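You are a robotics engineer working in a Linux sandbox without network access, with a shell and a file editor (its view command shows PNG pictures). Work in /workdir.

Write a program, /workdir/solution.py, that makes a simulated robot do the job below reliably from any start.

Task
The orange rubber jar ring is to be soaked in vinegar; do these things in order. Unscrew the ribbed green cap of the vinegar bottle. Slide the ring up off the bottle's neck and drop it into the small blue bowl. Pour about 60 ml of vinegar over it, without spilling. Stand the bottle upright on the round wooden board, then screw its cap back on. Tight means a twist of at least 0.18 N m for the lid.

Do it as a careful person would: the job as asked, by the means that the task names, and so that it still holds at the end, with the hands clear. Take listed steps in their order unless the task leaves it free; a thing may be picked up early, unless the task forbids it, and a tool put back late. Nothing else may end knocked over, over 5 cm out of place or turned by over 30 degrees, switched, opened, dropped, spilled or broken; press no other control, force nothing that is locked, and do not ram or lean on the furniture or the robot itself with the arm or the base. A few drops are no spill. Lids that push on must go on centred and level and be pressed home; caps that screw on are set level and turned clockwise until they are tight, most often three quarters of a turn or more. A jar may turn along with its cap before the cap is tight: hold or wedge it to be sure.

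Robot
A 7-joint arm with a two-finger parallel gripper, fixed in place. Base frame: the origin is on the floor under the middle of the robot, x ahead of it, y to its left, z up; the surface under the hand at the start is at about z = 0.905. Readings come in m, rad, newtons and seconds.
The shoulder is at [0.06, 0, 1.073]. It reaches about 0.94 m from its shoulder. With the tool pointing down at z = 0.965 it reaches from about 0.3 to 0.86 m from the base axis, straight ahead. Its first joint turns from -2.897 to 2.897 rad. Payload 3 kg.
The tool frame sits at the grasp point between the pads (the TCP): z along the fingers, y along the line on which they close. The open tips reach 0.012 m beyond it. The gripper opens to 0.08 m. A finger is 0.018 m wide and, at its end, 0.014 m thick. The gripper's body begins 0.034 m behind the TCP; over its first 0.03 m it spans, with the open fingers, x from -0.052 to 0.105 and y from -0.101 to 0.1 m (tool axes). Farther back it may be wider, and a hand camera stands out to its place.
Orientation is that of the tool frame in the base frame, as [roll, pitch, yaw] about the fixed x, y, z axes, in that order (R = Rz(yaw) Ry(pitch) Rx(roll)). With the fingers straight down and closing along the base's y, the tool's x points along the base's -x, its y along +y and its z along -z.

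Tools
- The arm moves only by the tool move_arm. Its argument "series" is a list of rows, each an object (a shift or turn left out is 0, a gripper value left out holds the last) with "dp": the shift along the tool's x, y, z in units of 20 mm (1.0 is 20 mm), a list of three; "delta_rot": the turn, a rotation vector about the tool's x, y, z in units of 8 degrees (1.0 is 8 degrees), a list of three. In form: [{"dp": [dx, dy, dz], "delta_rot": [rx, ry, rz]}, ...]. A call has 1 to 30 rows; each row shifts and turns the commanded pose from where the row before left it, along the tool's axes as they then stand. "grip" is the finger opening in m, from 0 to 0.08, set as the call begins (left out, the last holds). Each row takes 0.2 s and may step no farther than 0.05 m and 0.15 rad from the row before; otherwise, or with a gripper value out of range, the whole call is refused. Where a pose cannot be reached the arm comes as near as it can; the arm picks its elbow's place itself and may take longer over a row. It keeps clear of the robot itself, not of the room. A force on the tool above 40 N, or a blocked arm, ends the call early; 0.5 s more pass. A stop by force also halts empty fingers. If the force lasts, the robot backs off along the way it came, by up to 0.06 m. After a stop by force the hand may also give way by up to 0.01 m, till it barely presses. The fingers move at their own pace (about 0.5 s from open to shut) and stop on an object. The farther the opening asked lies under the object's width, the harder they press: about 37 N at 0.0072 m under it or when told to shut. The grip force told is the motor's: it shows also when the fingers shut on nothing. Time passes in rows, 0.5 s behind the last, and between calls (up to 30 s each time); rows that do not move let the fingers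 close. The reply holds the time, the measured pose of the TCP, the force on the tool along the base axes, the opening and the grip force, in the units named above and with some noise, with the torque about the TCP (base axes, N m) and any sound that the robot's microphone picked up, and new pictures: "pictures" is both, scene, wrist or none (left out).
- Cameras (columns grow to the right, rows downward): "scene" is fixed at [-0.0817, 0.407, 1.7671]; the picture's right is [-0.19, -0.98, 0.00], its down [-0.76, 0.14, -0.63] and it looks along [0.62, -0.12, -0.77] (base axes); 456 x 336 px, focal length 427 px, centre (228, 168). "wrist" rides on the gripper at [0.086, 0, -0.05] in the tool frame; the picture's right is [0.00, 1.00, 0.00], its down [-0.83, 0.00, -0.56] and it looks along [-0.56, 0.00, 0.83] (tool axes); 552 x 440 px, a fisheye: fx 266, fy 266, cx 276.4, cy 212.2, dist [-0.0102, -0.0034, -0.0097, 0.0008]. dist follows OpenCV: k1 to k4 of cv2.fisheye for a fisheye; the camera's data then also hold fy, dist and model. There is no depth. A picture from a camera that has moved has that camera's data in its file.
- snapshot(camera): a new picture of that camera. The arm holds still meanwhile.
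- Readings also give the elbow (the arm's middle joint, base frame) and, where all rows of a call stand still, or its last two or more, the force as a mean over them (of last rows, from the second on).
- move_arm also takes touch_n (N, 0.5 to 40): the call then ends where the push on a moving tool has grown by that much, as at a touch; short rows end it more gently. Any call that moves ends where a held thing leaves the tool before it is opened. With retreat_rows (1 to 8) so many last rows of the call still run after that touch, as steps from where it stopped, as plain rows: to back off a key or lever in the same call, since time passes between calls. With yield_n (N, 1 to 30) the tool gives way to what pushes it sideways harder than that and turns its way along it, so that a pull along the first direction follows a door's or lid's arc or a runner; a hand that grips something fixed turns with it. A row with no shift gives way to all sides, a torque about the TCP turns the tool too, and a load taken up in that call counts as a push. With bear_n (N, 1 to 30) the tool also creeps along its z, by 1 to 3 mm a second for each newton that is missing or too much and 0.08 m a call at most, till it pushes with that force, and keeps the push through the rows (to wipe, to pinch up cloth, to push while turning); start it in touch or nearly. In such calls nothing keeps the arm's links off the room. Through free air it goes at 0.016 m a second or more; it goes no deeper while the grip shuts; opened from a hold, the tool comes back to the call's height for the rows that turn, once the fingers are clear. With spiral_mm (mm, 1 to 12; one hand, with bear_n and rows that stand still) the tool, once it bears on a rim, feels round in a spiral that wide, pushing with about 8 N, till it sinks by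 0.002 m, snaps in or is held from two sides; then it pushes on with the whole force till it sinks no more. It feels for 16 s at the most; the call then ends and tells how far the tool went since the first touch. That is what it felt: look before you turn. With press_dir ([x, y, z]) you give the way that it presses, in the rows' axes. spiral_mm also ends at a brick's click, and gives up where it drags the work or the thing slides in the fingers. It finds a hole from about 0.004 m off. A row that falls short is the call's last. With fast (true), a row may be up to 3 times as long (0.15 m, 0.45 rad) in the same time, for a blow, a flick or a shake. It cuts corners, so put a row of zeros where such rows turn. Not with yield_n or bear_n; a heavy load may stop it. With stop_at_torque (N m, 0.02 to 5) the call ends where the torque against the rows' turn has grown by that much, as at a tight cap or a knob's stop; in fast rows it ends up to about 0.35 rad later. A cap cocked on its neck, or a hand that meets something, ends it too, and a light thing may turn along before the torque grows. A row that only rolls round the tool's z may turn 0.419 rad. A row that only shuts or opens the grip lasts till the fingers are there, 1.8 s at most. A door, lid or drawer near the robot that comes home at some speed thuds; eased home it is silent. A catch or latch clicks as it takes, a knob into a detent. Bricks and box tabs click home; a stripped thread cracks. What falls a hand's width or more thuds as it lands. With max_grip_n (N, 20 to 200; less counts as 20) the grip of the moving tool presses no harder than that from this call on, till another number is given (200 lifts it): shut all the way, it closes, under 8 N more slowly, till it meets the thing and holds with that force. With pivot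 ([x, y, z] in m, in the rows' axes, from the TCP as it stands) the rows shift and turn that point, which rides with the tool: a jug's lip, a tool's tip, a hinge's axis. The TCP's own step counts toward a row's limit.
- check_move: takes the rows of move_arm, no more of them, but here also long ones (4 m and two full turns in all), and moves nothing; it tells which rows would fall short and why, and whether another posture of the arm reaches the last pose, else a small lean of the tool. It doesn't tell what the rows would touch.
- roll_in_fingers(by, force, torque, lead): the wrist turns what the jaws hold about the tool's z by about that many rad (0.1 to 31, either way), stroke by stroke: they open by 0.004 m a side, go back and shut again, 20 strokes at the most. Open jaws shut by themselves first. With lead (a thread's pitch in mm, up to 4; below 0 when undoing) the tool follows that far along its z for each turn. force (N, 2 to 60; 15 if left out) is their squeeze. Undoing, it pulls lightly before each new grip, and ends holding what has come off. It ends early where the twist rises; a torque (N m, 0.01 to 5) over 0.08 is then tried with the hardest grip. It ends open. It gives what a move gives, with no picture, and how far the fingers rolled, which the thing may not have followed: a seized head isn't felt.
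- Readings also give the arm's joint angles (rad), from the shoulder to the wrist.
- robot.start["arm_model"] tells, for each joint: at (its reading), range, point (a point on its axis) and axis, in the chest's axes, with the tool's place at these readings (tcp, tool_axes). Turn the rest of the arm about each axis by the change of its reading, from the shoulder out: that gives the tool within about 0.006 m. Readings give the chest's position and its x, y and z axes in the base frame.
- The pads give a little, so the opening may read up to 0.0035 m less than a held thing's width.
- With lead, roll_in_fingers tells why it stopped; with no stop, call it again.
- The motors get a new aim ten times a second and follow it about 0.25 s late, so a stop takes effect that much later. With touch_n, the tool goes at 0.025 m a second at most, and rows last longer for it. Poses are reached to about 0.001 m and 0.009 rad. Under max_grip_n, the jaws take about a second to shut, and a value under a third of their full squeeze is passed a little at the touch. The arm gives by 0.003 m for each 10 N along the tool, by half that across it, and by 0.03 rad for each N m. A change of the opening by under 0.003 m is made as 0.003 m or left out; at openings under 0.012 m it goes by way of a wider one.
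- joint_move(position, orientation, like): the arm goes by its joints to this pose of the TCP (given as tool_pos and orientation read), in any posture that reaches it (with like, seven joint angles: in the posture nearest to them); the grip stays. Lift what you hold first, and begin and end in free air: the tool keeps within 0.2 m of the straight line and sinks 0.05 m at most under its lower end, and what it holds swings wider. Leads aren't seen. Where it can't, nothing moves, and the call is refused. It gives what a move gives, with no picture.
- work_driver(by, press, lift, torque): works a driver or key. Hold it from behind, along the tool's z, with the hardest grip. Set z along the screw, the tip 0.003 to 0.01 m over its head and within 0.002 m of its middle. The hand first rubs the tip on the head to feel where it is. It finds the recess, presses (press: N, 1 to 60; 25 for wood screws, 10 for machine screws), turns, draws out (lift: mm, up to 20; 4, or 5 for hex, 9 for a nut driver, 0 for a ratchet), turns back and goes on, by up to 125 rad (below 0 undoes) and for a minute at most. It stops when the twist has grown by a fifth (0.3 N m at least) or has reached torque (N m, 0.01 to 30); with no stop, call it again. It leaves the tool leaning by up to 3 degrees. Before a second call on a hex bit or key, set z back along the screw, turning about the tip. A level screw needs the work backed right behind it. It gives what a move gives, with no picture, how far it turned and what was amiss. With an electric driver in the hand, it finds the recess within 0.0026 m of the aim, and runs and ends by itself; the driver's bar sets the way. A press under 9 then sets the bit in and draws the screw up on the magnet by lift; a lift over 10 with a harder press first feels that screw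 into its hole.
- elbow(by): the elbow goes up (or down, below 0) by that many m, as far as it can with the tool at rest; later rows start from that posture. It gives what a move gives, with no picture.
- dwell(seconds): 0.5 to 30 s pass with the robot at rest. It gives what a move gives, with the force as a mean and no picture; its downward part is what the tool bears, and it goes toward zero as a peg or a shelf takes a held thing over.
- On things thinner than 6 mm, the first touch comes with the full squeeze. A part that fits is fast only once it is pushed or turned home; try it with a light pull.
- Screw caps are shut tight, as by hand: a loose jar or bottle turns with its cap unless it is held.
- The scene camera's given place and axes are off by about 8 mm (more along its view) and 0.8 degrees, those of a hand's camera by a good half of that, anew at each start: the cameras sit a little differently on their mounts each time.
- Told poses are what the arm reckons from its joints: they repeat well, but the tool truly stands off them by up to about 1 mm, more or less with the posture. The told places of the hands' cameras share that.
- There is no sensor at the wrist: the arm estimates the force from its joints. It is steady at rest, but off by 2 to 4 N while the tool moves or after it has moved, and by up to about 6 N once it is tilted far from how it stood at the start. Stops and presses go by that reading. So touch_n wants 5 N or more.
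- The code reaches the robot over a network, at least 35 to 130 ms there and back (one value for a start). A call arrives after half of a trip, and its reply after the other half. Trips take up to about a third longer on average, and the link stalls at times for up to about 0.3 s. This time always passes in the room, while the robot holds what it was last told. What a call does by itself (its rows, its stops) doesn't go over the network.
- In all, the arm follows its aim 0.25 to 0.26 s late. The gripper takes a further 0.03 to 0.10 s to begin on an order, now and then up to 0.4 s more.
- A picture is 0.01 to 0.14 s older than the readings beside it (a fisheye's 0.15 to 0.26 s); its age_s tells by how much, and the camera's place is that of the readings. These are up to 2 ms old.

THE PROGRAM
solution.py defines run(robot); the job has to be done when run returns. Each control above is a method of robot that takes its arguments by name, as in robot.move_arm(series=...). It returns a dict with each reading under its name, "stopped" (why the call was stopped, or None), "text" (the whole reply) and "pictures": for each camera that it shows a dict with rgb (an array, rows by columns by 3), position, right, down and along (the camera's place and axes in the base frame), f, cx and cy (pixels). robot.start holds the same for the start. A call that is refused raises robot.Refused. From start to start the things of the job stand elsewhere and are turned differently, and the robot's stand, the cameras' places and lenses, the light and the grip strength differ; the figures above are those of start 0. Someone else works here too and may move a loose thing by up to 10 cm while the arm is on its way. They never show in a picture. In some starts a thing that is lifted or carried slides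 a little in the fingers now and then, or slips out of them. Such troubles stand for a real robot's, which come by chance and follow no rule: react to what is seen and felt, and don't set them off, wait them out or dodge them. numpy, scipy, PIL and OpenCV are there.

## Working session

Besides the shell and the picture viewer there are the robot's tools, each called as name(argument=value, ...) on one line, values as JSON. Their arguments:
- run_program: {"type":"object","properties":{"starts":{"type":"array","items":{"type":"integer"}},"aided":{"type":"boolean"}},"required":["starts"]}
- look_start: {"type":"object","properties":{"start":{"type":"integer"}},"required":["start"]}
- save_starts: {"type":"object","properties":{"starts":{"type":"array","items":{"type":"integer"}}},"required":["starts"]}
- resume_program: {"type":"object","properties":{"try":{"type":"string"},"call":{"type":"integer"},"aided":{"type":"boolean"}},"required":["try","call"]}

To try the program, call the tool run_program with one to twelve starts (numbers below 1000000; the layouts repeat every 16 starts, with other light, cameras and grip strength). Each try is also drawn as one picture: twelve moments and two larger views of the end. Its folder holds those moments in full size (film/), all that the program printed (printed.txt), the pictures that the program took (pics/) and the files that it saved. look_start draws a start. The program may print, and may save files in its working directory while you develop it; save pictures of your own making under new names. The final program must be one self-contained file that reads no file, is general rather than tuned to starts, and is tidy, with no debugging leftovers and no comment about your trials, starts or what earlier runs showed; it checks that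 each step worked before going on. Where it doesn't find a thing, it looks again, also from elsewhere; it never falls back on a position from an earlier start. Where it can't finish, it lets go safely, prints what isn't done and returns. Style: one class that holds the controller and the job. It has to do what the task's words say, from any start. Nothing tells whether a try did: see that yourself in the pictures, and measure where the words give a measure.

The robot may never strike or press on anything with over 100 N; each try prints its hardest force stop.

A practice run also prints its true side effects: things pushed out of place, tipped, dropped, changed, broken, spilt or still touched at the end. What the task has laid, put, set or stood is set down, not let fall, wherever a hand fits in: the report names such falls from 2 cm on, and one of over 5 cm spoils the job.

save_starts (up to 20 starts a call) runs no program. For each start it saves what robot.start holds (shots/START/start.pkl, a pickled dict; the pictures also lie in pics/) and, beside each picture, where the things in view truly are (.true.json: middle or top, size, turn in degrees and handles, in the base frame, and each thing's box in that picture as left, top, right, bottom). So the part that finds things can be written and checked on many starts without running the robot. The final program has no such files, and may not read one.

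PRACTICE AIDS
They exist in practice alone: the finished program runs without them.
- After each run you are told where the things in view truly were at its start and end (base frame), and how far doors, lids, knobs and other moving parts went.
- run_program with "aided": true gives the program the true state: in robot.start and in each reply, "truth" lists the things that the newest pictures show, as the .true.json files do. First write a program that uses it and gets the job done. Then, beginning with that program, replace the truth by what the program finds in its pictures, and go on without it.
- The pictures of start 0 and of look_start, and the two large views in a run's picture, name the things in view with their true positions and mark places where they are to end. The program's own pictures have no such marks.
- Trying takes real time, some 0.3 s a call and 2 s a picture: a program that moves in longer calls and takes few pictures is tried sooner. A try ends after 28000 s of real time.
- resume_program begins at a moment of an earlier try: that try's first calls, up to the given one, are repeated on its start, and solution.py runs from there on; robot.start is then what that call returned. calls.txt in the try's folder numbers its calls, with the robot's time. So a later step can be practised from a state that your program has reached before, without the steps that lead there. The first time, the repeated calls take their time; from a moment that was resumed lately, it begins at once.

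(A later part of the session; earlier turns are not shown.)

```bash
cd /workdir; cat > dev/show.sh <<'E'
#!/bin/bash
# show.sh run-dir [grep pattern] [width]
sed -E -e 's/([0-9]\.[0-9]{3})[0-9]{3,}/\1/g' -e 's/ +/ /g' /workdir/runs/$1/printed.txt | grep -E "${2:-.}" | cut -c1-${3:-260}
E
chmod +x dev/show.sh; dev/show.sh 014_start1 . 235
```

```text
[0] 0.0s >> survey [ 0.28 -0.55 0.14 1.86 0.07 1.83 0.42] | p [0.3636 0.1662 1.3566] F [0.0, 0.0, 0.0] T [0.0, 0.0, 0.0] w 0.0802 0.0 con[0.547, 0.392, 1.021] y179 t0 lid[0.547, 0.392, 1.132] y179 t0 rub[0.547, 0.392, 1.077] y179 t0
[9] 6.5s >> uncap [ 0.68 -0.15 -0.04 1.69 -0. 1.6 -2.88] | p [0.4658 0.2981 1.2849] F [-1.1, 0.8, 0.1] T [-0.04, 0.0, -0.07] w 0.0802 0.0 con[0.547, 0.392, 1.021] y179 t0 lid[0.547, 0.392, 1.132] y179 t0 rub[0.547, 0.392, 1.077] y179 t
[15] 17.6s unscrew [35. 35.] -0.032 | p [0.5472 0.3923 1.1377] F [-3.1, -1.1, 31.0] T [0.0, 0.26, -0.03] w 0.0304 41.3 con[0.547, 0.393, 1.021] y179 t0 lid[0.547, 0.393, 1.133] y-146 t0 rub[0.547, 0.393, 1.078] y179 t0
[16] 20.6s unscrew [200. 200.] -0.149 | p [0.5472 0.3925 1.1398] F [-0.3, -0.6, 10.4] T [-0.09, 0.23, -0.15] w 0.0304 41.6 con[0.547, 0.393, 1.021] y180 t0 lid[0.547, 0.393, 1.135] y18 t0 rub[0.547, 0.393, 1.078] y180 t0
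[23] 31.3s unscrew [175.573 375.573] -0.091 | p [0.5474 0.3921 1.1403] F [0.2, 1.4, 11.8] T [0.18, 0.04, -0.09] w 0.0308 41.2 con[0.547, 0.392, 1.022] y180 t0 lid[0.547, 0.392, 1.136] y-166 t1 rub[0.547, 0.392, 1.078] y180 t0
[27] 34.6s >> park_cap [ 0.46 0.08 0.23 1.62 -0.02 1.44 -2.35] | p [0.5162 0.3673 1.2066] F [-1.6, 0.7, 0.2] T [-0.02, -0.06, -0.04] w 0.0308 40.3 con[0.547, 0.393, 1.021] y180 t0 lid[0.515, 0.367, 1.202] y-166 t1 rub[0.547, 0.393, 1.0
 [32] move_arm stopped in row 1: the force on the tool changed by as much as was asked; the commanded pose now lies on the row's line, as far along as the tool got
[35] 42.6s >> take_ring [ 0.58 -0.24 0.02 2.5 0.01 0.87 -1.75] | p [0.4243 0.2504 1.0092] F [-0.2, 0.7, -0.8] T [-0.09, 0.09, -0.09] w 0.0798 0.1 con[0.547, 0.393, 1.021] y180 t0 lid[0.425, 0.251, 0.914] y154 t0 rub[0.547, 0.393, 1.078
[42] 50.2s ring gripped | p [0.5471 0.3926 1.0766] F [-2.3, -0.4, 4.8] T [0.17, 0.72, 0.12] w 0.0551 41.2 con[0.547, 0.393, 1.022] y180 t0 lid[0.425, 0.251, 0.914] y154 t0 rub[0.547, 0.393, 1.078] y180 t0
[44] 51.7s ring up | p [0.5472 0.3929 1.126 ] F [0.2, 0.7, 1.8] T [0.14, 0.51, -0.06] w 0.0551 40.6 con[0.547, 0.393, 1.021] y180 t0 lid[0.425, 0.251, 0.914] y154 t0 rub[0.547, 0.393, 1.127] y180 t0
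 [45] move_arm stopped in row 6: the held thing left the tool; the commanded pose is now the measured one
[47] 54.0s ring up | p [0.547 0.393 1.1496] F [-1.8, -0.5, 3.4] T [0.08, 0.69, 0.06] w 0.0391 1.3 con[0.547, 0.393, 1.021] y180 t0 lid[0.425, 0.251, 0.914] y154 t0 rub[0.547, 0.393, 1.147] y-178 t1
[49] 55.6s ring up | p [0.5469 0.3931 1.2083] F [-2.2, 1.3, 4.8] T [0.14, 0.85, -0.04] w 0.0391 1.8 con[0.547, 0.393, 1.021] y180 t0 lid[0.425, 0.251, 0.914] y154 t0 rub[0.547, 0.393, 1.206] y-178 t1
[49] 55.6s >> drop_ring [ 0.99 0.08 -0. 2.03 -1.68 1.38 -1.02] | p [0.5469 0.3931 1.2083] F [-2.2, 1.3, 4.8] T [0.14, 0.85, -0.04] w 0.0391 1.8 con[0.547, 0.393, 1.021] y180 t0 lid[0.425, 0.251, 0.914] y154 t0 rub[0.547, 0.393, 1.206] 
[56] 62.8s ring dropped | p [0.2712 0.4017 1.1255] F [-0.6, 1.4, 1.2] T [-0.1, 0.22, -0.06] w 0.0802 0.1 con[0.547, 0.393, 1.021] y180 t0 lid[0.425, 0.251, 0.914] y154 t0 rub[0.261, 0.408, 0.916] y171 t5
[56] 62.8s >> take_bottle [ 1.34 -0.2 0.04 2.22 -0.73 1.46 -1.03] | p [0.2712 0.4017 1.1255] F [-0.6, 1.4, 1.2] T [-0.1, 0.22, -0.06] w 0.0802 0.1 con[0.547, 0.393, 1.021] y180 t0 lid[0.425, 0.251, 0.914] y154 t0 rub[0.261, 0.408, 0.91
[56] 62.8s sides {1: np.float64(2.255), -1: np.float64(2.417)} | p [0.2712 0.4017 1.1255] F [-0.6, 1.4, 1.2] T [-0.1, 0.22, -0.06] w 0.0802 0.1 con[0.547, 0.393, 1.021] y180 t0 lid[0.425, 0.251, 0.914] y154 t0 rub[0.261, 0.408, 0.916] 
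[66] 73.9s bottle up | p [0.5474 0.3897 1.0995] F [-2.5, 0.2, -6.0] T [0.04, 0.14, -0.05] w 0.0646 40.6 con[0.547, 0.392, 1.101] y180 t0 lid[0.425, 0.251, 0.914] y154 t0 rub[0.261, 0.408, 0.916] y171 t5
[66] 73.9s >> pour [0.24 0.23 0.13 2.09 1.7 1.39 0.8 ] | p [0.5474 0.3897 1.0995] F [-2.5, 0.2, -6.0] T [0.04, 0.14, -0.05] w 0.0646 40.6 con[0.547, 0.392, 1.101] y180 t0 lid[0.425, 0.251, 0.914] y154 t0 rub[0.261, 0.408, 0.916] y171 t
[73] 82.1s pour 67.0 [-1.95 -1.84 -5.29] 0.0 0.0 | p [0.3765 0.4762 1.0301] F [-2.0, -1.8, -5.3] T [-0.17, 0.13, -0.09] w 0.0646 41.0 con[0.374, 0.477, 1.031] y-169 t66 lid[0.425, 0.251, 0.914] y154 t0 rub[0.261, 0.408, 0.916] y171 t5
[76] 85.0s pour 70.0 [-2.36 -0.52 -7.4 ] 0.0 0.0 | p [0.3766 0.4763 1.0302] F [-2.4, -0.5, -7.4] T [-0.03, 0.34, -0.08] w 0.0646 41.3 con[0.374, 0.477, 1.031] y-171 t70 lid[0.425, 0.251, 0.914] y154 t0 rub[0.261, 0.408, 0.916] y171 t5
[79] 87.8s pour 73.0 [-3.22 -0.98 -6.16] 0.0 0.0 | p [0.3765 0.4765 1.0298] F [-3.2, -0.9, -6.1] T [-0.2, 0.26, -0.17] w 0.0646 40.7 con[0.374, 0.477, 1.03] y-176 t73 lid[0.425, 0.251, 0.914] y154 t0 rub[0.261, 0.408, 0.916] y171 t5
[82] 90.7s pour 76.0 [-2.55 -2.5 -5.12] 0.0 0.0 | p [0.3766 0.4766 1.0301] F [-2.6, -2.5, -5.1] T [-0.2, 0.17, -0.18] w 0.0646 41.3 con[0.374, 0.478, 1.03] y179 t76 lid[0.425, 0.251, 0.914] y154 t0 rub[0.261, 0.408, 0.916] y171 t5
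[85] 93.5s pour 79.0 [-3.51 -0.91 -6.87] 2.0 4.4 | p [0.3765 0.4766 1.0296] F [-3.5, -1.0, -6.9] T [0.01, 0.27, -0.12] w 0.0646 41.4 con[0.374, 0.478, 1.03] y173 t79 lid[0.425, 0.251, 0.914] y154 t0 rub[0.261, 0.408, 0.916] y171 t5
[88] 96.3s pour 80.5 [-2.47 -2.3 -7.82] -25.3 -49.1 | p [0.3765 0.4769 1.0299] F [-2.4, -2.4, -7.8] T [0.24, 0.33, -0.12] w 0.0646 40.1 con[0.374, 0.478, 1.03] y169 t80 lid[0.425, 0.251, 0.914] y154 t0 rub[0.261, 0.408, 0.916] y171 t5
[91] 99.2s pour 83.5 [-3.3 -2.59 -5.56] 10.1 -43.4 | p [0.3765 0.4769 1.0296] F [-3.3, -2.6, -5.5] T [-0.1, 0.25, -0.19] w 0.0646 40.6 con[0.374, 0.478, 1.03] y159 t83 lid[0.425, 0.251, 0.914] y154 t0 rub[0.269, 0.402, 0.917] y-147 t7
[92] 100.2s pour 83.5 [-3.31 -2.59 -5.5 ] 6.1 -37.3 | p [0.3765 0.4769 1.0296] F [-3.3, -2.7, -5.4] T [-0.11, 0.23, -0.19] w 0.0646 41.0 con[0.374, 0.478, 1.03] y159 t83 lid[0.425, 0.251, 0.914] y154 t0 rub[0.264, 0.405, 0.914] y-138 t
[93] 101.3s pour 83.5 [-3.3 -2.59 -5.44] 5.5 -31.2 | p [0.3765 0.4769 1.0296] F [-3.3, -2.5, -5.4] T [-0.11, 0.24, -0.19] w 0.0646 40.8 con[0.374, 0.478, 1.03] y159 t83 lid[0.425, 0.251, 0.914] y154 t0 rub[0.263, 0.406, 0.915] y-142 t2
[94] 102.3s pour 83.5 [-3.3 -2.58 -5.4 ] 4.0 -27.2 | p [0.3765 0.4769 1.0296] F [-3.3, -2.6, -5.4] T [-0.1, 0.24, -0.2] w 0.0646 41.4 con[0.374, 0.478, 1.03] y159 t83 lid[0.425, 0.251, 0.914] y154 t0 rub[0.264, 0.406, 0.916] y-143 t4
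[95] 103.4s pour 83.5 [-3.31 -2.58 -5.36] 3.7 -23.2 | p [0.3765 0.4769 1.0296] F [-3.3, -2.6, -5.3] T [-0.11, 0.24, -0.19] w 0.0646 41.1 con[0.374, 0.478, 1.03] y159 t83 lid[0.425, 0.251, 0.914] y154 t0 rub[0.265, 0.407, 0.916] y-146 t
[96] 104.4s pour 83.5 [-3.31 -2.59 -5.35] 0.0 -23.2 | p [0.3765 0.4769 1.0296] F [-3.3, -2.6, -5.4] T [-0.1, 0.24, -0.2] w 0.0646 41.5 con[0.374, 0.478, 1.03] y159 t83 lid[0.425, 0.251, 0.914] y154 t0 rub[0.265, 0.407, 0.913] y-146 t0
[99] 107.3s pour 86.5 [-2.51 -2.29 -5.91] 16.5 14.4 | p [0.3765 0.4763 1.03 ] F [-2.5, -2.3, -5.9] T [-0.1, 0.25, -0.19] w 0.0646 41.2 con[0.374, 0.477, 1.03] y144 t86 lid[0.425, 0.251, 0.914] y154 t0 rub[0.265, 0.407, 0.913] y-146 t0
[100] 108.3s pour 86.5 [-2.5 -2.29 -5.8 ] 11.1 25.5 | p [0.3765 0.4763 1.03 ] F [-2.5, -2.3, -5.8] T [-0.1, 0.25, -0.19] w 0.0646 40.5 con[0.374, 0.477, 1.03] y144 t86 lid[0.425, 0.251, 0.914] y154 t0 rub[0.265, 0.407, 0.913] y-146 t0
[101] 109.4s pour 86.5 [-2.5 -2.3 -5.72] 7.3 33.6 | p [0.3765 0.4763 1.03 ] F [-2.5, -2.3, -5.7] T [-0.1, 0.26, -0.19] w 0.0646 40.9 con[0.374, 0.477, 1.03] y144 t86 lid[0.425, 0.251, 0.914] y154 t0 rub[0.265, 0.407, 0.913] y-146 t0
[102] 110.4s pour 86.5 [-2.49 -2.29 -5.66] 6.1 39.6 | p [0.3765 0.4763 1.03 ] F [-2.5, -2.3, -5.6] T [-0.11, 0.24, -0.18] w 0.0646 41.1 con[0.374, 0.477, 1.03] y144 t86 lid[0.425, 0.251, 0.914] y154 t0 rub[0.265, 0.407, 0.913] y-146 t0
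[103] 111.5s pour 86.5 [-2.5 -2.29 -5.62] 3.7 43.7 | p [0.3765 0.4763 1.03 ] F [-2.5, -2.3, -5.6] T [-0.12, 0.26, -0.18] w 0.0646 40.9 con[0.374, 0.477, 1.03] y144 t86 lid[0.425, 0.251, 0.914] y154 t0 rub[0.265, 0.407, 0.913] y-146 t0
[104] 112.5s pour 86.5 [-2.52 -2.3 -5.58] 4.0 47.7 | p [0.3765 0.4763 1.03 ] F [-2.5, -2.3, -5.6] T [-0.1, 0.25, -0.19] w 0.0646 41.1 con[0.374, 0.477, 1.03] y144 t86 lid[0.425, 0.251, 0.914] y154 t0 rub[0.265, 0.407, 0.913] y-146 t0
[105] 113.5s pour 86.5 [-2.51 -2.3 -5.56] 2.0 49.7 | p [0.3765 0.4763 1.03 ] F [-2.5, -2.4, -5.6] T [-0.09, 0.25, -0.19] w 0.0646 41.1 con[0.374, 0.477, 1.03] y144 t86 lid[0.425, 0.251, 0.914] y154 t0 rub[0.265, 0.407, 0.913] y-146 t0
[108] 116.4s pour 88.0 [-2.3 -1.33 -5.95] 6.4 65.6 | p [0.3765 0.4764 1.0299] F [-2.3, -1.3, -5.9] T [-0.05, 0.23, -0.11] w 0.0646 40.6 con[0.374, 0.477, 1.03] y136 t88 lid[0.425, 0.251, 0.914] y154 t0 rub[0.265, 0.407, 0.913] y-146 t0
[112] 120.3s poured 72.009 | p [0.3765 0.4757 1.1002] F [-3.8, -2.1, -5.3] T [0.05, 0.14, -0.26] w 0.0646 41.3 con[0.375, 0.478, 1.102] y-156 t0 lid[0.425, 0.251, 0.914] y154 t0 rub[0.265, 0.407, 0.913] y-146 t0
[112] 120.3s >> stand_bottle [0.34 0.17 0.3 2.19 1.57 1.5 0.78] | p [0.3765 0.4757 1.1002] F [-3.8, -2.1, -5.3] T [0.05, 0.14, -0.26] w 0.0646 41.3 con[0.375, 0.478, 1.102] y-156 t0 lid[0.425, 0.251, 0.914] y154 t0 rub[0.265, 0.407, 0.
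 [116] move_arm stopped in row 1: the force on the tool changed by as much as was asked; the commanded pose now lies on the row's line, as far along as the tool got
[116] 126.4s stood [-0.0001 -0.0002 -0.0001] | p [0.5854 0.0918 1.0339] F [-4.1, -0.3, -2.4] T [-0.03, 0.31, -0.2] w 0.0646 40.7 con[0.586, 0.094, 1.036] y161 t0 lid[0.425, 0.251, 0.914] y154 t0 rub[0.265, 0.407, 0.913] y-146 t0
[120] 130.3s >> check_bowl [-0.23 0. -0.19 2.18 1.42 1.78 0.95] | p [0.571 0.0082 1.1846] F [-2.1, -1.1, 0.6] T [0.12, 0.22, -0.05] w 0.0794 0.0 con[0.585, 0.094, 1.035] y161 t0 lid[0.425, 0.251, 0.914] y154 t0 rub[0.265, 0.407, 0.913]
[123] 133.1s >> recap [ 0.33 -0.32 0.52 2.3 0.69 1.33 1.1 ] | p [0.2639 0.4057 1.1053] F [-0.2, 0.3, -0.5] T [0.04, -0.04, -0.03] w 0.0794 0.0 con[0.585, 0.094, 1.035] y161 t0 lid[0.425, 0.251, 0.914] y154 t0 rub[0.265, 0.407, 0.913] y
 [137] move_arm stopped in row 1: the force on the tool changed by as much as was asked; the commanded pose now lies on the row's line, as far along as the tool got
[137] 149.1s seated [-0.0002 0.0004 0.0154] | p [0.5848 0.0944 1.1669] F [-1.0, 2.6, 2.0] T [-0.22, -0.07, -0.03] w 0.0308 41.0 con[0.585, 0.094, 1.035] y161 t0 lid[0.585, 0.095, 1.161] y-61 t0 rub[0.265, 0.407, 0.913] y-146 t0
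[139] 151.7s screw 35.0 -0.118 [0.0003 0.0002 0.0038] | p [0.5853 0.0942 1.1553] F [-0.2, 2.2, 10.4] T [-0.26, -0.01, -0.12] w 0.0308 40.3 con[0.585, 0.094, 1.035] y160 t0 lid[0.585, 0.094, 1.149] y-96 t0 rub[0.265, 0.407, 0.913] y-146
[141] 153.5s screw 70.0 -0.108 [ 0.0005 -0.0001 0.0035] | p [0.5855 0.0939 1.155 ] F [-1.2, 0.6, 8.9] T [-0.23, -0.17, -0.11] w 0.0308 40.9 con[0.585, 0.094, 1.035] y160 t0 lid[0.585, 0.094, 1.149] y-131 t0 rub[0.265, 0.407, 0.913] y-1
[143] 155.4s screw 105.0 -0.020 [ 0.0004 -0.0003 0.003 ] | p [0.5854 0.0937 1.1545] F [0.1, -1.3, 11.0] T [0.04, -0.05, -0.02] w 0.0308 40.6 con[0.585, 0.094, 1.035] y160 t0 lid[0.585, 0.094, 1.148] y-166 t0 rub[0.265, 0.407, 0.913] y-
[145] 157.2s screw 140.0 -0.060 [ 0.0006 -0.0004 0.0026] | p [0.5856 0.0936 1.1541] F [-1.1, 0.8, 9.8] T [-0.19, -0.07, -0.06] w 0.0308 40.9 con[0.585, 0.094, 1.035] y160 t0 lid[0.585, 0.094, 1.148] y159 t0 rub[0.265, 0.407, 0.913] y-1
[147] 159.0s screw 175.0 -0.067 [ 0.0002 -0.0003 0.0021] | p [0.5852 0.0937 1.1536] F [-1.4, -0.3, 28.2] T [-0.13, 0.31, -0.07] w 0.0308 41.2 con[0.585, 0.094, 1.035] y160 t0 lid[0.585, 0.094, 1.148] y124 t0 rub[0.265, 0.407, 0.913] y-
[149] 160.6s screw 200.0 -0.044 [ 0.0003 -0.0001 0.0018] | p [0.5853 0.0939 1.1533] F [-2.6, 0.0, 26.9] T [-0.36, 0.06, -0.05] w 0.0308 40.6 con[0.585, 0.094, 1.035] y160 t0 lid[0.585, 0.094, 1.147] y98 t0 rub[0.265, 0.407, 0.913] y-14
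[157] 170.5s screw 235.0 -0.007 [0.0004 0.0001 0.0013] | p [0.5854 0.0941 1.1528] F [-3.1, 1.3, 28.3] T [-0.34, 0.48, -0.01] w 0.0308 41.2 con[0.585, 0.094, 1.035] y159 t0 lid[0.585, 0.094, 1.147] y63 t0 rub[0.265, 0.407, 0.913] y-146 
[159] 172.3s screw 270.0 0.018 [ 0.0005 -0.0002 0.0009] | p [0.5855 0.0938 1.1524] F [-2.5, 2.8, 27.4] T [-0.24, 0.58, 0.02] w 0.0308 41.0 con[0.585, 0.094, 1.035] y159 t0 lid[0.585, 0.094, 1.147] y29 t1 rub[0.265, 0.407, 0.913] y-146 
[161] 174.2s screw 305.0 0.103 [ 0. -0.0003 0.0007] | p [0.585 0.0937 1.1522] F [-1.9, 1.3, 28.5] T [0.18, 0.44, 0.11] w 0.0308 41.5 con[0.584, 0.093, 1.035] y150 t0 lid[0.584, 0.094, 1.146] y-5 t0 rub[0.265, 0.407, 0.913] y-146 t0
[163] 176.0s screw 340.0 0.171 [0.0009 0.001 0.0005] | p [0.5859 0.095 1.152 ] F [-2.7, 2.2, 27.3] T [0.42, 0.06, 0.18] w 0.0308 41.1 con[0.585, 0.095, 1.035] y117 t0 lid[0.585, 0.095, 1.146] y-40 t0 rub[0.265, 0.407, 0.913] y-146 t0
[165] 177.8s screw 375.0 0.206 [0.0012 0.0005 0.0005] | p [0.5862 0.0945 1.152 ] F [0.1, 2.1, 28.6] T [0.2, -0.21, 0.21] w 0.0308 40.7 con[0.585, 0.095, 1.035] y82 t0 lid[0.586, 0.095, 1.146] y-75 t0 rub[0.265, 0.407, 0.913] y-146 t0
[167] 179.4s screw 400.0 0.198 [ 0.0022 -0.0008 0.0006] | p [0.5872 0.0932 1.1521] F [1.1, 2.1, 29.0] T [-0.3, -0.33, 0.19] w 0.0308 41.3 con[0.587, 0.094, 1.035] y56 t0 lid[0.587, 0.094, 1.146] y-100 t0 rub[0.265, 0.407, 0.913] y-146 
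[175] 188.7s screw 435.0 0.198 [-0.0004 -0.001 0.0004] | p [0.5846 0.093 1.1519] F [-2.5, -0.1, 27.9] T [-0.27, 0.87, 0.2] w 0.0308 40.6 con[0.585, 0.092, 1.035] y22 t0 lid[0.585, 0.092, 1.146] y-135 t1 rub[0.265, 0.407, 0.913] y-146 t
[177] 190.5s screw 470.0 0.184 [-0.0002 0.0006 0.0006] | p [0.5848 0.0946 1.1521] F [-4.3, 0.7, 27.3] T [0.01, 0.74, 0.19] w 0.0308 41.1 con[0.584, 0.093, 1.035] y-13 t0 lid[0.584, 0.093, 1.146] y-169 t1 rub[0.265, 0.407, 0.913] y-146 
[179] 192.3s screw 505.000 0.179 [0. 0.0013 0.0005] | p [0.585 0.0953 1.152 ] F [-1.6, 2.3, 29.3] T [0.35, 0.6, 0.19] w 0.0308 40.6 con[0.583, 0.094, 1.035] y-48 t0 lid[0.583, 0.095, 1.146] y156 t1 rub[0.265, 0.407, 0.913] y-146 t0
[181] 194.1s screw 540.0 0.192 [0. 0.0013 0.0005] | p [0.585 0.0953 1.152 ] F [-1.2, 4.6, 28.3] T [0.24, 0.21, 0.2] w 0.0308 41.0 con[0.583, 0.096, 1.035] y-82 t0 lid[0.583, 0.096, 1.146] y121 t0 rub[0.265, 0.407, 0.913] y-146 t0
[183] 195.9s screw 575.000 0.209 [0.0015 0.0014 0.0005] | p [0.5865 0.0954 1.152 ] F [-0.7, 2.5, 28.5] T [0.13, -0.32, 0.21] w 0.0308 41.3 con[0.585, 0.097, 1.035] y-117 t0 lid[0.585, 0.096, 1.146] y86 t0 rub[0.265, 0.407, 0.913] y-146
[185] 197.5s screw 600.0 0.126 [0.0015 0.0003 0.0007] | p [0.5865 0.0943 1.1522] F [0.6, 0.4, 28.4] T [0.13, -0.18, 0.13] w 0.0308 40.9 con[0.585, 0.096, 1.035] y-142 t0 lid[0.585, 0.096, 1.146] y61 t0 rub[0.265, 0.407, 0.913] y-146 t0
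```

```bash
cd /workdir/runs; for d in 014_*; do echo $d $(ls $d/pics | grep -c png) $(stat -c %y $d/printed.txt | cut -c12-19) $(stat -c %y $d/solution.py | cut -c12-19) $(stat -c %y $d/calls.pkl | cut -c12-19); done; stat -c '%y %n' 014_start1/pics/*.png | cut -c12-19,36- | awk 'NR%3==1'; du -sh 014_start1; df -h /workdir | tail -1
```

```text
014_start1 50 03:40:15 03:27:21 03:40:21
014_start10 48 03:43:06 03:28:32 03:43:12
014_start12 50 03:38:04 03:27:17 03:38:10
014_start3 14 03:37:26 03:27:19 03:37:26
014_start4 48 03:39:16 03:27:20 03:39:22
014_start7 48 04:39:11 03:28:34 04:40:42
00:00:00 014_start1/pics/000_scene.png
00:00:00 014_start1/pics/005_wrist.png
00:00:00 014_start1/pics/013_wrist.png
00:00:00 014_start1/pics/041_wrist.png
00:00:00 014_start1/pics/052_wrist.png
00:00:00 014_start1/pics/062_wrist.png
00:00:00 014_start1/pics/072_wrist.png
00:00:00 014_start1/pics/081_wrist.png
00:00:00 014_start1/pics/132_wrist.png
00:00:00 014_start1/pics/145_wrist.png
00:00:00 014_start1/pics/158_wrist.png
00:00:00 014_start1/pics/168_wrist.png
00:00:00 014_start1/pics/174_wrist.png
00:00:00 014_start1/pics/188_wrist.png
00:00:00 014_start1/pics/194_wrist.png
00:00:00 014_start1/pics/208_wrist.png
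00:00:00 014_start1/pics/214_wrist.png
59M	014_start1
/dev/vda        252G  1.9G   80G   3% /
```

```bash
cd /workdir; dev/show.sh 014_start3 "unscrew|>>" 200 | sed -E 's/rub.*//'; echo; dev/show.sh 014_start10 "unscrew|>> (unc|park)" 200 | sed -E 's/rub.*//'; for s in 4 7 12; do echo; dev/show.sh 014_start$s "unscrew" 200 | sed -E 's/rub.*//'; done
```

```text
[0] 0.0s >> survey [ 0.01 -0.54 0.04 1.97 0.02 1.72 0.05] | p [0.4229 0.0259 1.317 ] F [0.0, 0.0, 0.0] T [0.0, 0.0, 0.0] w 0.0799 0.1 con[0.547, 0.622, 1.021] y172 t0 
[9] 8.6s >> uncap [ 0.47 0.11 0.36 1.38 -0.04 1.65 -2.86] | p [0.4638 0.4167 1.2852] F [-1.3, -0.6, -0.9] T [0.15, -0.26, -0.12] w 0.0799 0.0 con[0.547, 0.622, 1.021] y172 t0 lid[0.547, 0.622, 1.132] 
[15] 17.0s unscrew [35. 35.] -0.173 | p [0.5492 0.6228 1.1406] F [-2.8, -0.9, 31.8] T [0.02, -0.14, -0.22] w 0.0307 26.8 con[0.549, 0.623, 1.021] y-155 t0 lid[0.55, 0.623, 1.132] y-153 t0 
[16] 19.2s unscrew [80. 80.] 0.000 | p [0.5492 0.6189 1.1408] F [0.7, -0.4, 9.2] T [0.2, -0.23, -0.14] w 0.0307 27.1 con[0.549, 0.619, 1.021] y-110 t0 lid[0.549, 0.619, 1.132] y-108 t0 
[23] 30.3s unscrew [ 80. 160.] -0.173 | p [0.5475 0.6213 1.1411] F [-0.3, -2.2, 12.0] T [0.03, 0.05, -0.13] w 0.0307 26.8 con[0.549, 0.624, 1.021] y-30 t0 lid[0.549, 0.624, 1.132] y-28 t0 
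[30] 41.8s unscrew [ 80. 240.] -0.093 | p [0.5479 0.6217 1.1411] F [-3.1, -2.4, 9.2] T [0.3, -0.16, -0.16] w 0.0307 27.1 con[0.548, 0.623, 1.022] y49 t0 lid[0.549, 0.623, 1.133] y51 t0 
[37] 53.5s unscrew [ 80. 320.] -0.078 | p [0.5492 0.6209 1.1408] F [-0.4, 0.2, 11.4] T [0.15, -0.26, -0.25] w 0.0307 26.4 con[0.549, 0.622, 1.022] y128 t0 lid[0.549, 0.622, 1.133] y130 t0 
[44] 63.9s unscrew [ 55.573 375.573] -0.023 | p [0.548 0.6214 1.1406] F [-1.6, -0.9, 9.2] T [0.12, -0.17, -0.07] w 0.0307 26.3 con[0.549, 0.624, 1.022] y-177 t0 lid[0.55, 0.624, 1.133] y-175 t0 
[56] 78.7s unscrew [35. 35.] -0.211 | p [0.5512 0.6222 1.1406] F [-2.4, 0.4, 30.8] T [-0.07, -0.19, -0.34] w 0.031 27.4 con[0.551, 0.622, 1.021] y-148 t0 lid[0.551, 0.622, 1.133] y-141 t0 
[57] 80.9s unscrew [80. 80.] -0.016 | p [0.5511 0.6187 1.1409] F [-0.8, 0.6, 9.3] T [0.08, -0.14, -0.11] w 0.031 27.0 con[0.551, 0.618, 1.022] y-105 t0 lid[0.551, 0.618, 1.133] y-96 t0 
[64] 91.9s unscrew [ 80. 160.] -0.187 | p [0.5496 0.6224 1.1407] F [-3.2, -1.9, 10.0] T [0.23, 0.01, -0.14] w 0.031 27.5 con[0.55, 0.624, 1.022] y-25 t0 lid[0.55, 0.624, 1.133] y-17 t0 
[71] 103.6s unscrew [ 80. 240.] 0.071 | p [0.5517 0.6218 1.1403] F [0.7, -0.5, 11.0] T [0.11, -0.29, -0.13] w 0.031 27.3 con[0.552, 0.622, 1.021] y55 t0 lid[0.552, 0.622, 1.133] y63 t0 
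[78] 115.1s unscrew [ 80. 320.] -0.152 | p [0.5512 0.6212 1.1403] F [-1.8, -2.1, 11.0] T [0.12, -0.13, -0.23] w 0.031 27.1 con[0.552, 0.624, 1.022] y134 t0 lid[0.552, 0.624, 1.133] y142 t0 
[85] 125.3s unscrew [ 55.573 375.573] 0.263 | p [0.5509 0.6204 1.14 ] F [0.0, -1.4, 10.7] T [-0.44, -0.41, -0.21] w 0.031 27.0 con[0.552, 0.622, 1.022] y-171 t0 lid[0.553, 0.622, 1.133] y-163 t0 
[97] 140.2s unscrew [35. 35.] -0.141 | p [0.5521 0.6213 1.14 ] F [-1.1, 3.5, 30.5] T [-0.06, -0.39, -0.35] w 0.0307 27.2 con[0.552, 0.621, 1.022] y-140 t0 lid[0.552, 0.621, 1.133] y-128 t0 
[98] 142.4s unscrew [80. 80.] -0.096 | p [0.5525 0.618 1.1401] F [-1.3, -1.2, 11.8] T [0.08, -0.14, -0.19] w 0.0307 27.4 con[0.552, 0.617, 1.022] y-99 t0 lid[0.552, 0.617, 1.133] y-83 t0 
[105] 154.2s unscrew [ 80. 160.] -0.282 | p [0.5506 0.6205 1.1402] F [0.0, 0.7, 10.7] T [0.24, 0.05, -0.2] w 0.0307 26.9 con[0.552, 0.623, 1.022] y-33 t0 lid[0.551, 0.623, 1.133] y-3 t0 
[112] 165.4s unscrew [ 80. 240.] -0.105 | p [0.551 0.621 1.1413] F [-0.7, 0.9, 12.7] T [0.29, -0.13, -0.15] w 0.0307 27.1 con[0.552, 0.623, 1.022] y-32 t0 lid[0.551, 0.622, 1.134] y76 t0 
[119] 176.5s unscrew [ 80. 320.] -0.006 | p [0.551 0.6209 1.1421] F [1.3, 1.0, 12.4] T [0.15, -0.16, -0.1] w 0.0307 26.8 con[0.552, 0.622, 1.022] y-32 t0 lid[0.552, 0.622, 1.135] y155 t0 
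[126] 187.4s unscrew [ 55.573 375.573] -0.053 | p [0.5508 0.621 1.1432] F [-2.6, -1.7, 9.5] T [0.15, -0.32, -0.18] w 0.0307 26.8 con[0.552, 0.622, 1.022] y-32 t0 lid[0.552, 0.622, 1.135] y-150 t0 
[139] 203.0s unscrew [35. 35.] -0.028 | p [0.5525 0.622 1.1399] F [-3.7, -0.4, 30.2] T [-0.08, -0.11, -0.13] w 0.031 27.1 con[0.551, 0.621, 1.022] y-32 t0 lid[0.552, 0.622, 1.136] y-115 t0 
[140] 205.1s unscrew [80. 80.] -0.102 | p [0.5525 0.6193 1.1405] F [-0.3, 1.2, 10.7] T [0.34, -0.03, -0.06] w 0.031 27.5 con[0.551, 0.62, 1.022] y-32 t1 lid[0.552, 0.619, 1.136] y-71 t0 
[147] 216.1s unscrew [ 80. 160.] -0.085 | p [0.5517 0.6214 1.1404] F [-3.0, -0.7, 10.1] T [0.13, -0.23, -0.24] w 0.031 26.8 con[0.551, 0.621, 1.022] y-32 t0 lid[0.552, 0.621, 1.136] y9 t0 
[154] 226.9s unscrew [ 80. 240.] -0.148 | p [0.5524 0.621 1.1406] F [-2.5, -0.3, 11.7] T [0.07, -0.11, -0.22] w 0.031 27.7 con[0.551, 0.62, 1.022] y-32 t0 lid[0.552, 0.62, 1.136] y89 t0 
[161] 238.5s unscrew [ 80. 320.] -0.156 | p [0.5523 0.6214 1.1405] F [-2.1, -0.4, 10.5] T [0.13, -0.01, -0.14] w 0.031 26.6 con[0.551, 0.62, 1.022] y-31 t0 lid[0.552, 0.62, 1.136] y170 t0 
[168] 249.3s unscrew [ 55.573 375.573] -0.107 | p [0.5523 0.6209 1.1402] F [-2.2, 0.8, 11.5] T [0.03, -0.14, -0.18] w 0.031 26.9 con[0.551, 0.621, 1.022] y-31 t0 lid[0.552, 0.62, 1.136] y-135 t0 
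[172] 252.6s >> park_cap [ 0.05 0.46 1.02 1.58 -0.61 0.68 -2.81] | p [0.5291 0.5888 1.2056] F [0.8, 0.0, -0.6] T [0.15, -0.12, -0.04] w 0.031 27.2 con[0.551, 0.621, 1.021] y-31 t0 lid[0.529, 0.588, 1.

[9] 8.2s >> uncap [ 0.46 0.12 0.4 1.38 -0.04 1.66 -2.86] | p [0.4547 0.4251 1.2855] F [-0.8, -1.5, -0.5] T [0.25, -0.03, -0.03] w 0.0799 0.1 con[0.584, 0.641, 1.021] y-169 t0 lid[0.584, 0.641, 1.132] 
[15] 16.5s unscrew [35. 0.] -0.470 | p [0.5866 0.6413 1.1406] F [-3.0, 1.0, 30.3] T [-0.04, 0.04, -0.48] w 0.0308 29.8 con[0.587, 0.641, 1.022] y-140 t0 lid[0.587, 0.641, 1.133] y-135 t0 
[16] 18.3s unscrew [70. 0.] -0.455 | p [0.5869 0.6408 1.1411] F [-3.8, -2.1, 30.1] T [0.26, 0.18, -0.19] w 0.0308 30.0 con[0.587, 0.64, 1.022] y-135 t0 lid[0.587, 0.64, 1.133] y-100 t0 
[17] 19.2s unscrew [80. 0.] -0.385 | p [0.5868 0.6406 1.1413] F [-5.2, -0.7, 32.2] T [0.12, 0.16, -0.2] w 0.0308 29.6 con[0.587, 0.64, 1.022] y-135 t0 lid[0.588, 0.64, 1.133] y-90 t0 
[24] 28.5s unscrew [35. 0.] -0.248 | p [0.586 0.6408 1.1415] F [-5.1, -3.5, 30.7] T [0.01, 0.0, -0.24] w 0.0308 29.1 con[0.588, 0.641, 1.022] y-135 t1 lid[0.589, 0.642, 1.133] y-56 t0 
[25] 30.3s unscrew [70. 0.] -0.546 | p [0.5874 0.6397 1.142 ] F [-4.7, -4.0, 29.2] T [0.32, 0.15, -0.29] w 0.0308 30.2 con[0.588, 0.641, 1.022] y-134 t0 lid[0.589, 0.642, 1.134] y-21 t0 
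[26] 31.2s unscrew [80. 0.] -0.763 | p [0.5877 0.6398 1.1421] F [-5.8, -3.8, 31.3] T [0.18, 0.44, -0.28] w 0.0308 29.8 con[0.588, 0.641, 1.022] y-134 t0 lid[0.589, 0.642, 1.134] y-11 t0 
[33] 40.7s unscrew [35. 0.] -0.283 | p [0.5861 0.64 1.1421] F [-4.4, -4.0, 30.5] T [-0.09, 0.18, -0.25] w 0.0308 29.7 con[0.589, 0.641, 1.022] y-133 t1 lid[0.589, 0.642, 1.134] y24 t1 
[34] 42.4s unscrew [70. 0.] -0.510 | p [0.5867 0.6395 1.143 ] F [-3.7, -3.9, 28.6] T [0.24, 0.17, -0.26] w 0.0308 30.0 con[0.588, 0.641, 1.022] y-133 t1 lid[0.589, 0.642, 1.135] y59 t1 
[35] 43.4s unscrew [80. 0.] -0.590 | p [0.5873 0.6385 1.1428] F [-3.6, -3.7, 30.6] T [0.53, 0.33, -0.16] w 0.0308 30.7 con[0.588, 0.641, 1.022] y-133 t0 lid[0.589, 0.641, 1.135] y69 t1 
[42] 53.0s unscrew [35. 0.] -0.319 | p [0.5872 0.641 1.1432] F [-5.3, -4.4, 29.4] T [-0.03, 0.14, -0.26] w 0.0308 29.7 con[0.589, 0.641, 1.022] y-132 t1 lid[0.59, 0.642, 1.135] y105 t1 
[43] 54.8s unscrew [70. 0.] -0.474 | p [0.5875 0.6398 1.1438] F [-4.8, -4.7, 30.7] T [0.22, 0.11, -0.29] w 0.0308 30.1 con[0.589, 0.641, 1.022] y-132 t0 lid[0.589, 0.642, 1.136] y139 t1 
[44] 55.7s unscrew [80. 0.] -0.452 | p [0.5881 0.6392 1.1439] F [-4.8, -5.5, 30.2] T [0.2, 0.2, -0.21] w 0.0308 29.9 con[0.589, 0.641, 1.022] y-131 t0 lid[0.589, 0.642, 1.136] y149 t0 
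[51] 65.2s unscrew [35. 0.] -0.426 | p [0.5869 0.6419 1.1435] F [-4.6, -4.1, 28.8] T [0.08, 0.33, -0.16] w 0.0308 30.2 con[0.589, 0.641, 1.022] y-131 t1 lid[0.59, 0.643, 1.136] y-175 t1 
[52] 67.0s unscrew [70. 0.] -0.622 | p [0.589 0.6402 1.1438] F [-4.6, -4.6, 30.3] T [0.19, 0.31, -0.25] w 0.0308 29.7 con[0.59, 0.641, 1.022] y-130 t1 lid[0.591, 0.643, 1.136] y-140 t1 
[53] 68.1s unscrew [80. 0.] -0.601 | p [0.5888 0.6394 1.1438] F [-4.5, -4.1, 29.1] T [0.35, 0.22, -0.31] w 0.0308 30.2 con[0.59, 0.641, 1.022] y-129 t1 lid[0.59, 0.642, 1.136] y-130 t1 
[60] 78.0s unscrew [35. 35.] -0.112 | p [0.5867 0.641 1.1442] F [-4.0, -3.8, 28.7] T [-0.1, 0.03, -0.18] w 0.0305 30.3 con[0.59, 0.641, 1.022] y-129 t1 lid[0.592, 0.643, 1.136] y-94 t1 
[61] 80.2s unscrew [80. 80.] -0.276 | p [0.5872 0.6372 1.1446] F [-0.1, -2.6, 9.4] T [0.27, -0.08, -0.31] w 0.0305 30.0 con[0.589, 0.641, 1.022] y-128 t0 lid[0.589, 0.642, 1.136] y-50 t1 
[68] 91.8s unscrew [ 80. 160.] 0.103 | p [0.5861 0.6392 1.1456] F [-1.7, -3.4, 9.9] T [0.12, -0.29, -0.16] w 0.0305 29.9 con[0.589, 0.642, 1.022] y-128 t1 lid[0.588, 0.644, 1.136] y30 t1 
[75] 102.8s unscrew [ 80. 240.] -0.268 | p [0.5862 0.6394 1.1464] F [-1.7, -3.3, 9.0] T [0.04, -0.14, -0.4] w 0.0305 30.4 con[0.589, 0.642, 1.022] y-127 t1 lid[0.588, 0.645, 1.136] y109 t1 
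[82] 114.5s unscrew [ 80. 320.] -0.185 | p [0.586 0.6386 1.1469] F [-0.6, -2.2, 9.3] T [-0.08, -0.03, -0.23] w 0.0305 30.3 con[0.589, 0.642, 1.022] y-127 t1 lid[0.588, 0.643, 1.136] y-172 t1 
[89] 125.4s unscrew [ 55.573 375.573] -0.264 | p [0.5862 0.6395 1.1477] F [-2.8, -3.5, 10.9] T [0.01, 0.01, -0.25] w 0.0305 29.9 con[0.59, 0.642, 1.022] y-126 t1 lid[0.59, 0.644, 1.136] y-117 t0 
[93] 128.8s >> park_cap [ 0.16 0.52 0.89 1.5 -0.57 0.55 -2.92] | p [0.5612 0.6081 1.2144] F [-1.1, -1.1, 0.8] T [0.03, 0.04, -0.11] w 0.0305 29.5 con[0.59, 0.64, 1.021] y-126 t0 lid[0.565, 0.612, 1.20

[15] 18.8s unscrew [35. 35.] 0.007 | p [0.5375 0.4574 1.1379] F [1.3, -0.4, 28.3] T [-0.15, 0.31, 0.01] w 0.0306 33.1 con[0.537, 0.457, 1.021] y177 t0 lid[0.537, 0.457, 1.133] y-152 t0 
[16] 21.6s unscrew [200. 200.] 0.060 | p [0.5372 0.4571 1.1398] F [-0.2, -0.8, 9.3] T [-0.17, 0.05, 0.06] w 0.0306 32.8 con[0.537, 0.457, 1.021] y177 t0 lid[0.537, 0.457, 1.135] y13 t0 
[23] 32.5s unscrew [175.573 375.573] -0.030 | p [0.5375 0.4571 1.1405] F [1.2, 0.4, 9.1] T [0.05, 0.25, -0.03] w 0.0306 33.2 con[0.537, 0.457, 1.022] y177 t0 lid[0.537, 0.457, 1.136] y-171 t0 

[15] 18.2s unscrew [35. 35.] -0.079 | p [0.6225 0.0691 1.1359] F [-0.8, 1.5, 30.2] T [-0.03, -0.1, -0.08] w 0.0308 31.2 con[0.622, 0.068, 1.021] y134 t0 lid[0.622, 0.068, 1.133] y160 t0 
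[16] 21.0s unscrew [200. 200.] 0.100 | p [0.6212 0.0691 1.1377] F [-2.6, 1.6, 10.8] T [-0.15, 0.03, 0.1] w 0.0308 30.9 con[0.622, 0.068, 1.022] y135 t0 lid[0.623, 0.068, 1.135] y-35 t0 
[23] 30.8s unscrew [175.573 375.573] 0.119 | p [0.6217 0.0696 1.1384] F [-1.4, 0.0, 9.9] T [0.03, -0.03, 0.12] w 0.0308 30.9 con[0.622, 0.068, 1.021] y135 t0 lid[0.622, 0.068, 1.136] y140 t1 

[15] 16.4s unscrew [35. 35.] -0.212 | p [0.292 0.4086 1.1371] F [-1.5, -2.1, 31.8] T [0.04, 0.14, -0.21] w 0.0306 36.5 con[0.292, 0.408, 1.021] y120 t0 lid[0.292, 0.408, 1.133] y147 t0 
[16] 19.1s unscrew [200. 200.] -0.210 | p [0.2915 0.4079 1.1389] F [-1.6, -2.3, 12.1] T [0.12, 0.25, -0.21] w 0.0306 36.1 con[0.292, 0.408, 1.021] y120 t0 lid[0.292, 0.408, 1.135] y-47 t0 
[23] 29.3s unscrew [175.573 375.573] -0.189 | p [0.2919 0.4082 1.1398] F [0.2, -0.3, 10.4] T [-0.05, -0.13, -0.19] w 0.0306 36.0 con[0.292, 0.408, 1.022] y121 t0 lid[0.291, 0.407, 1.136] y129 t1 
```

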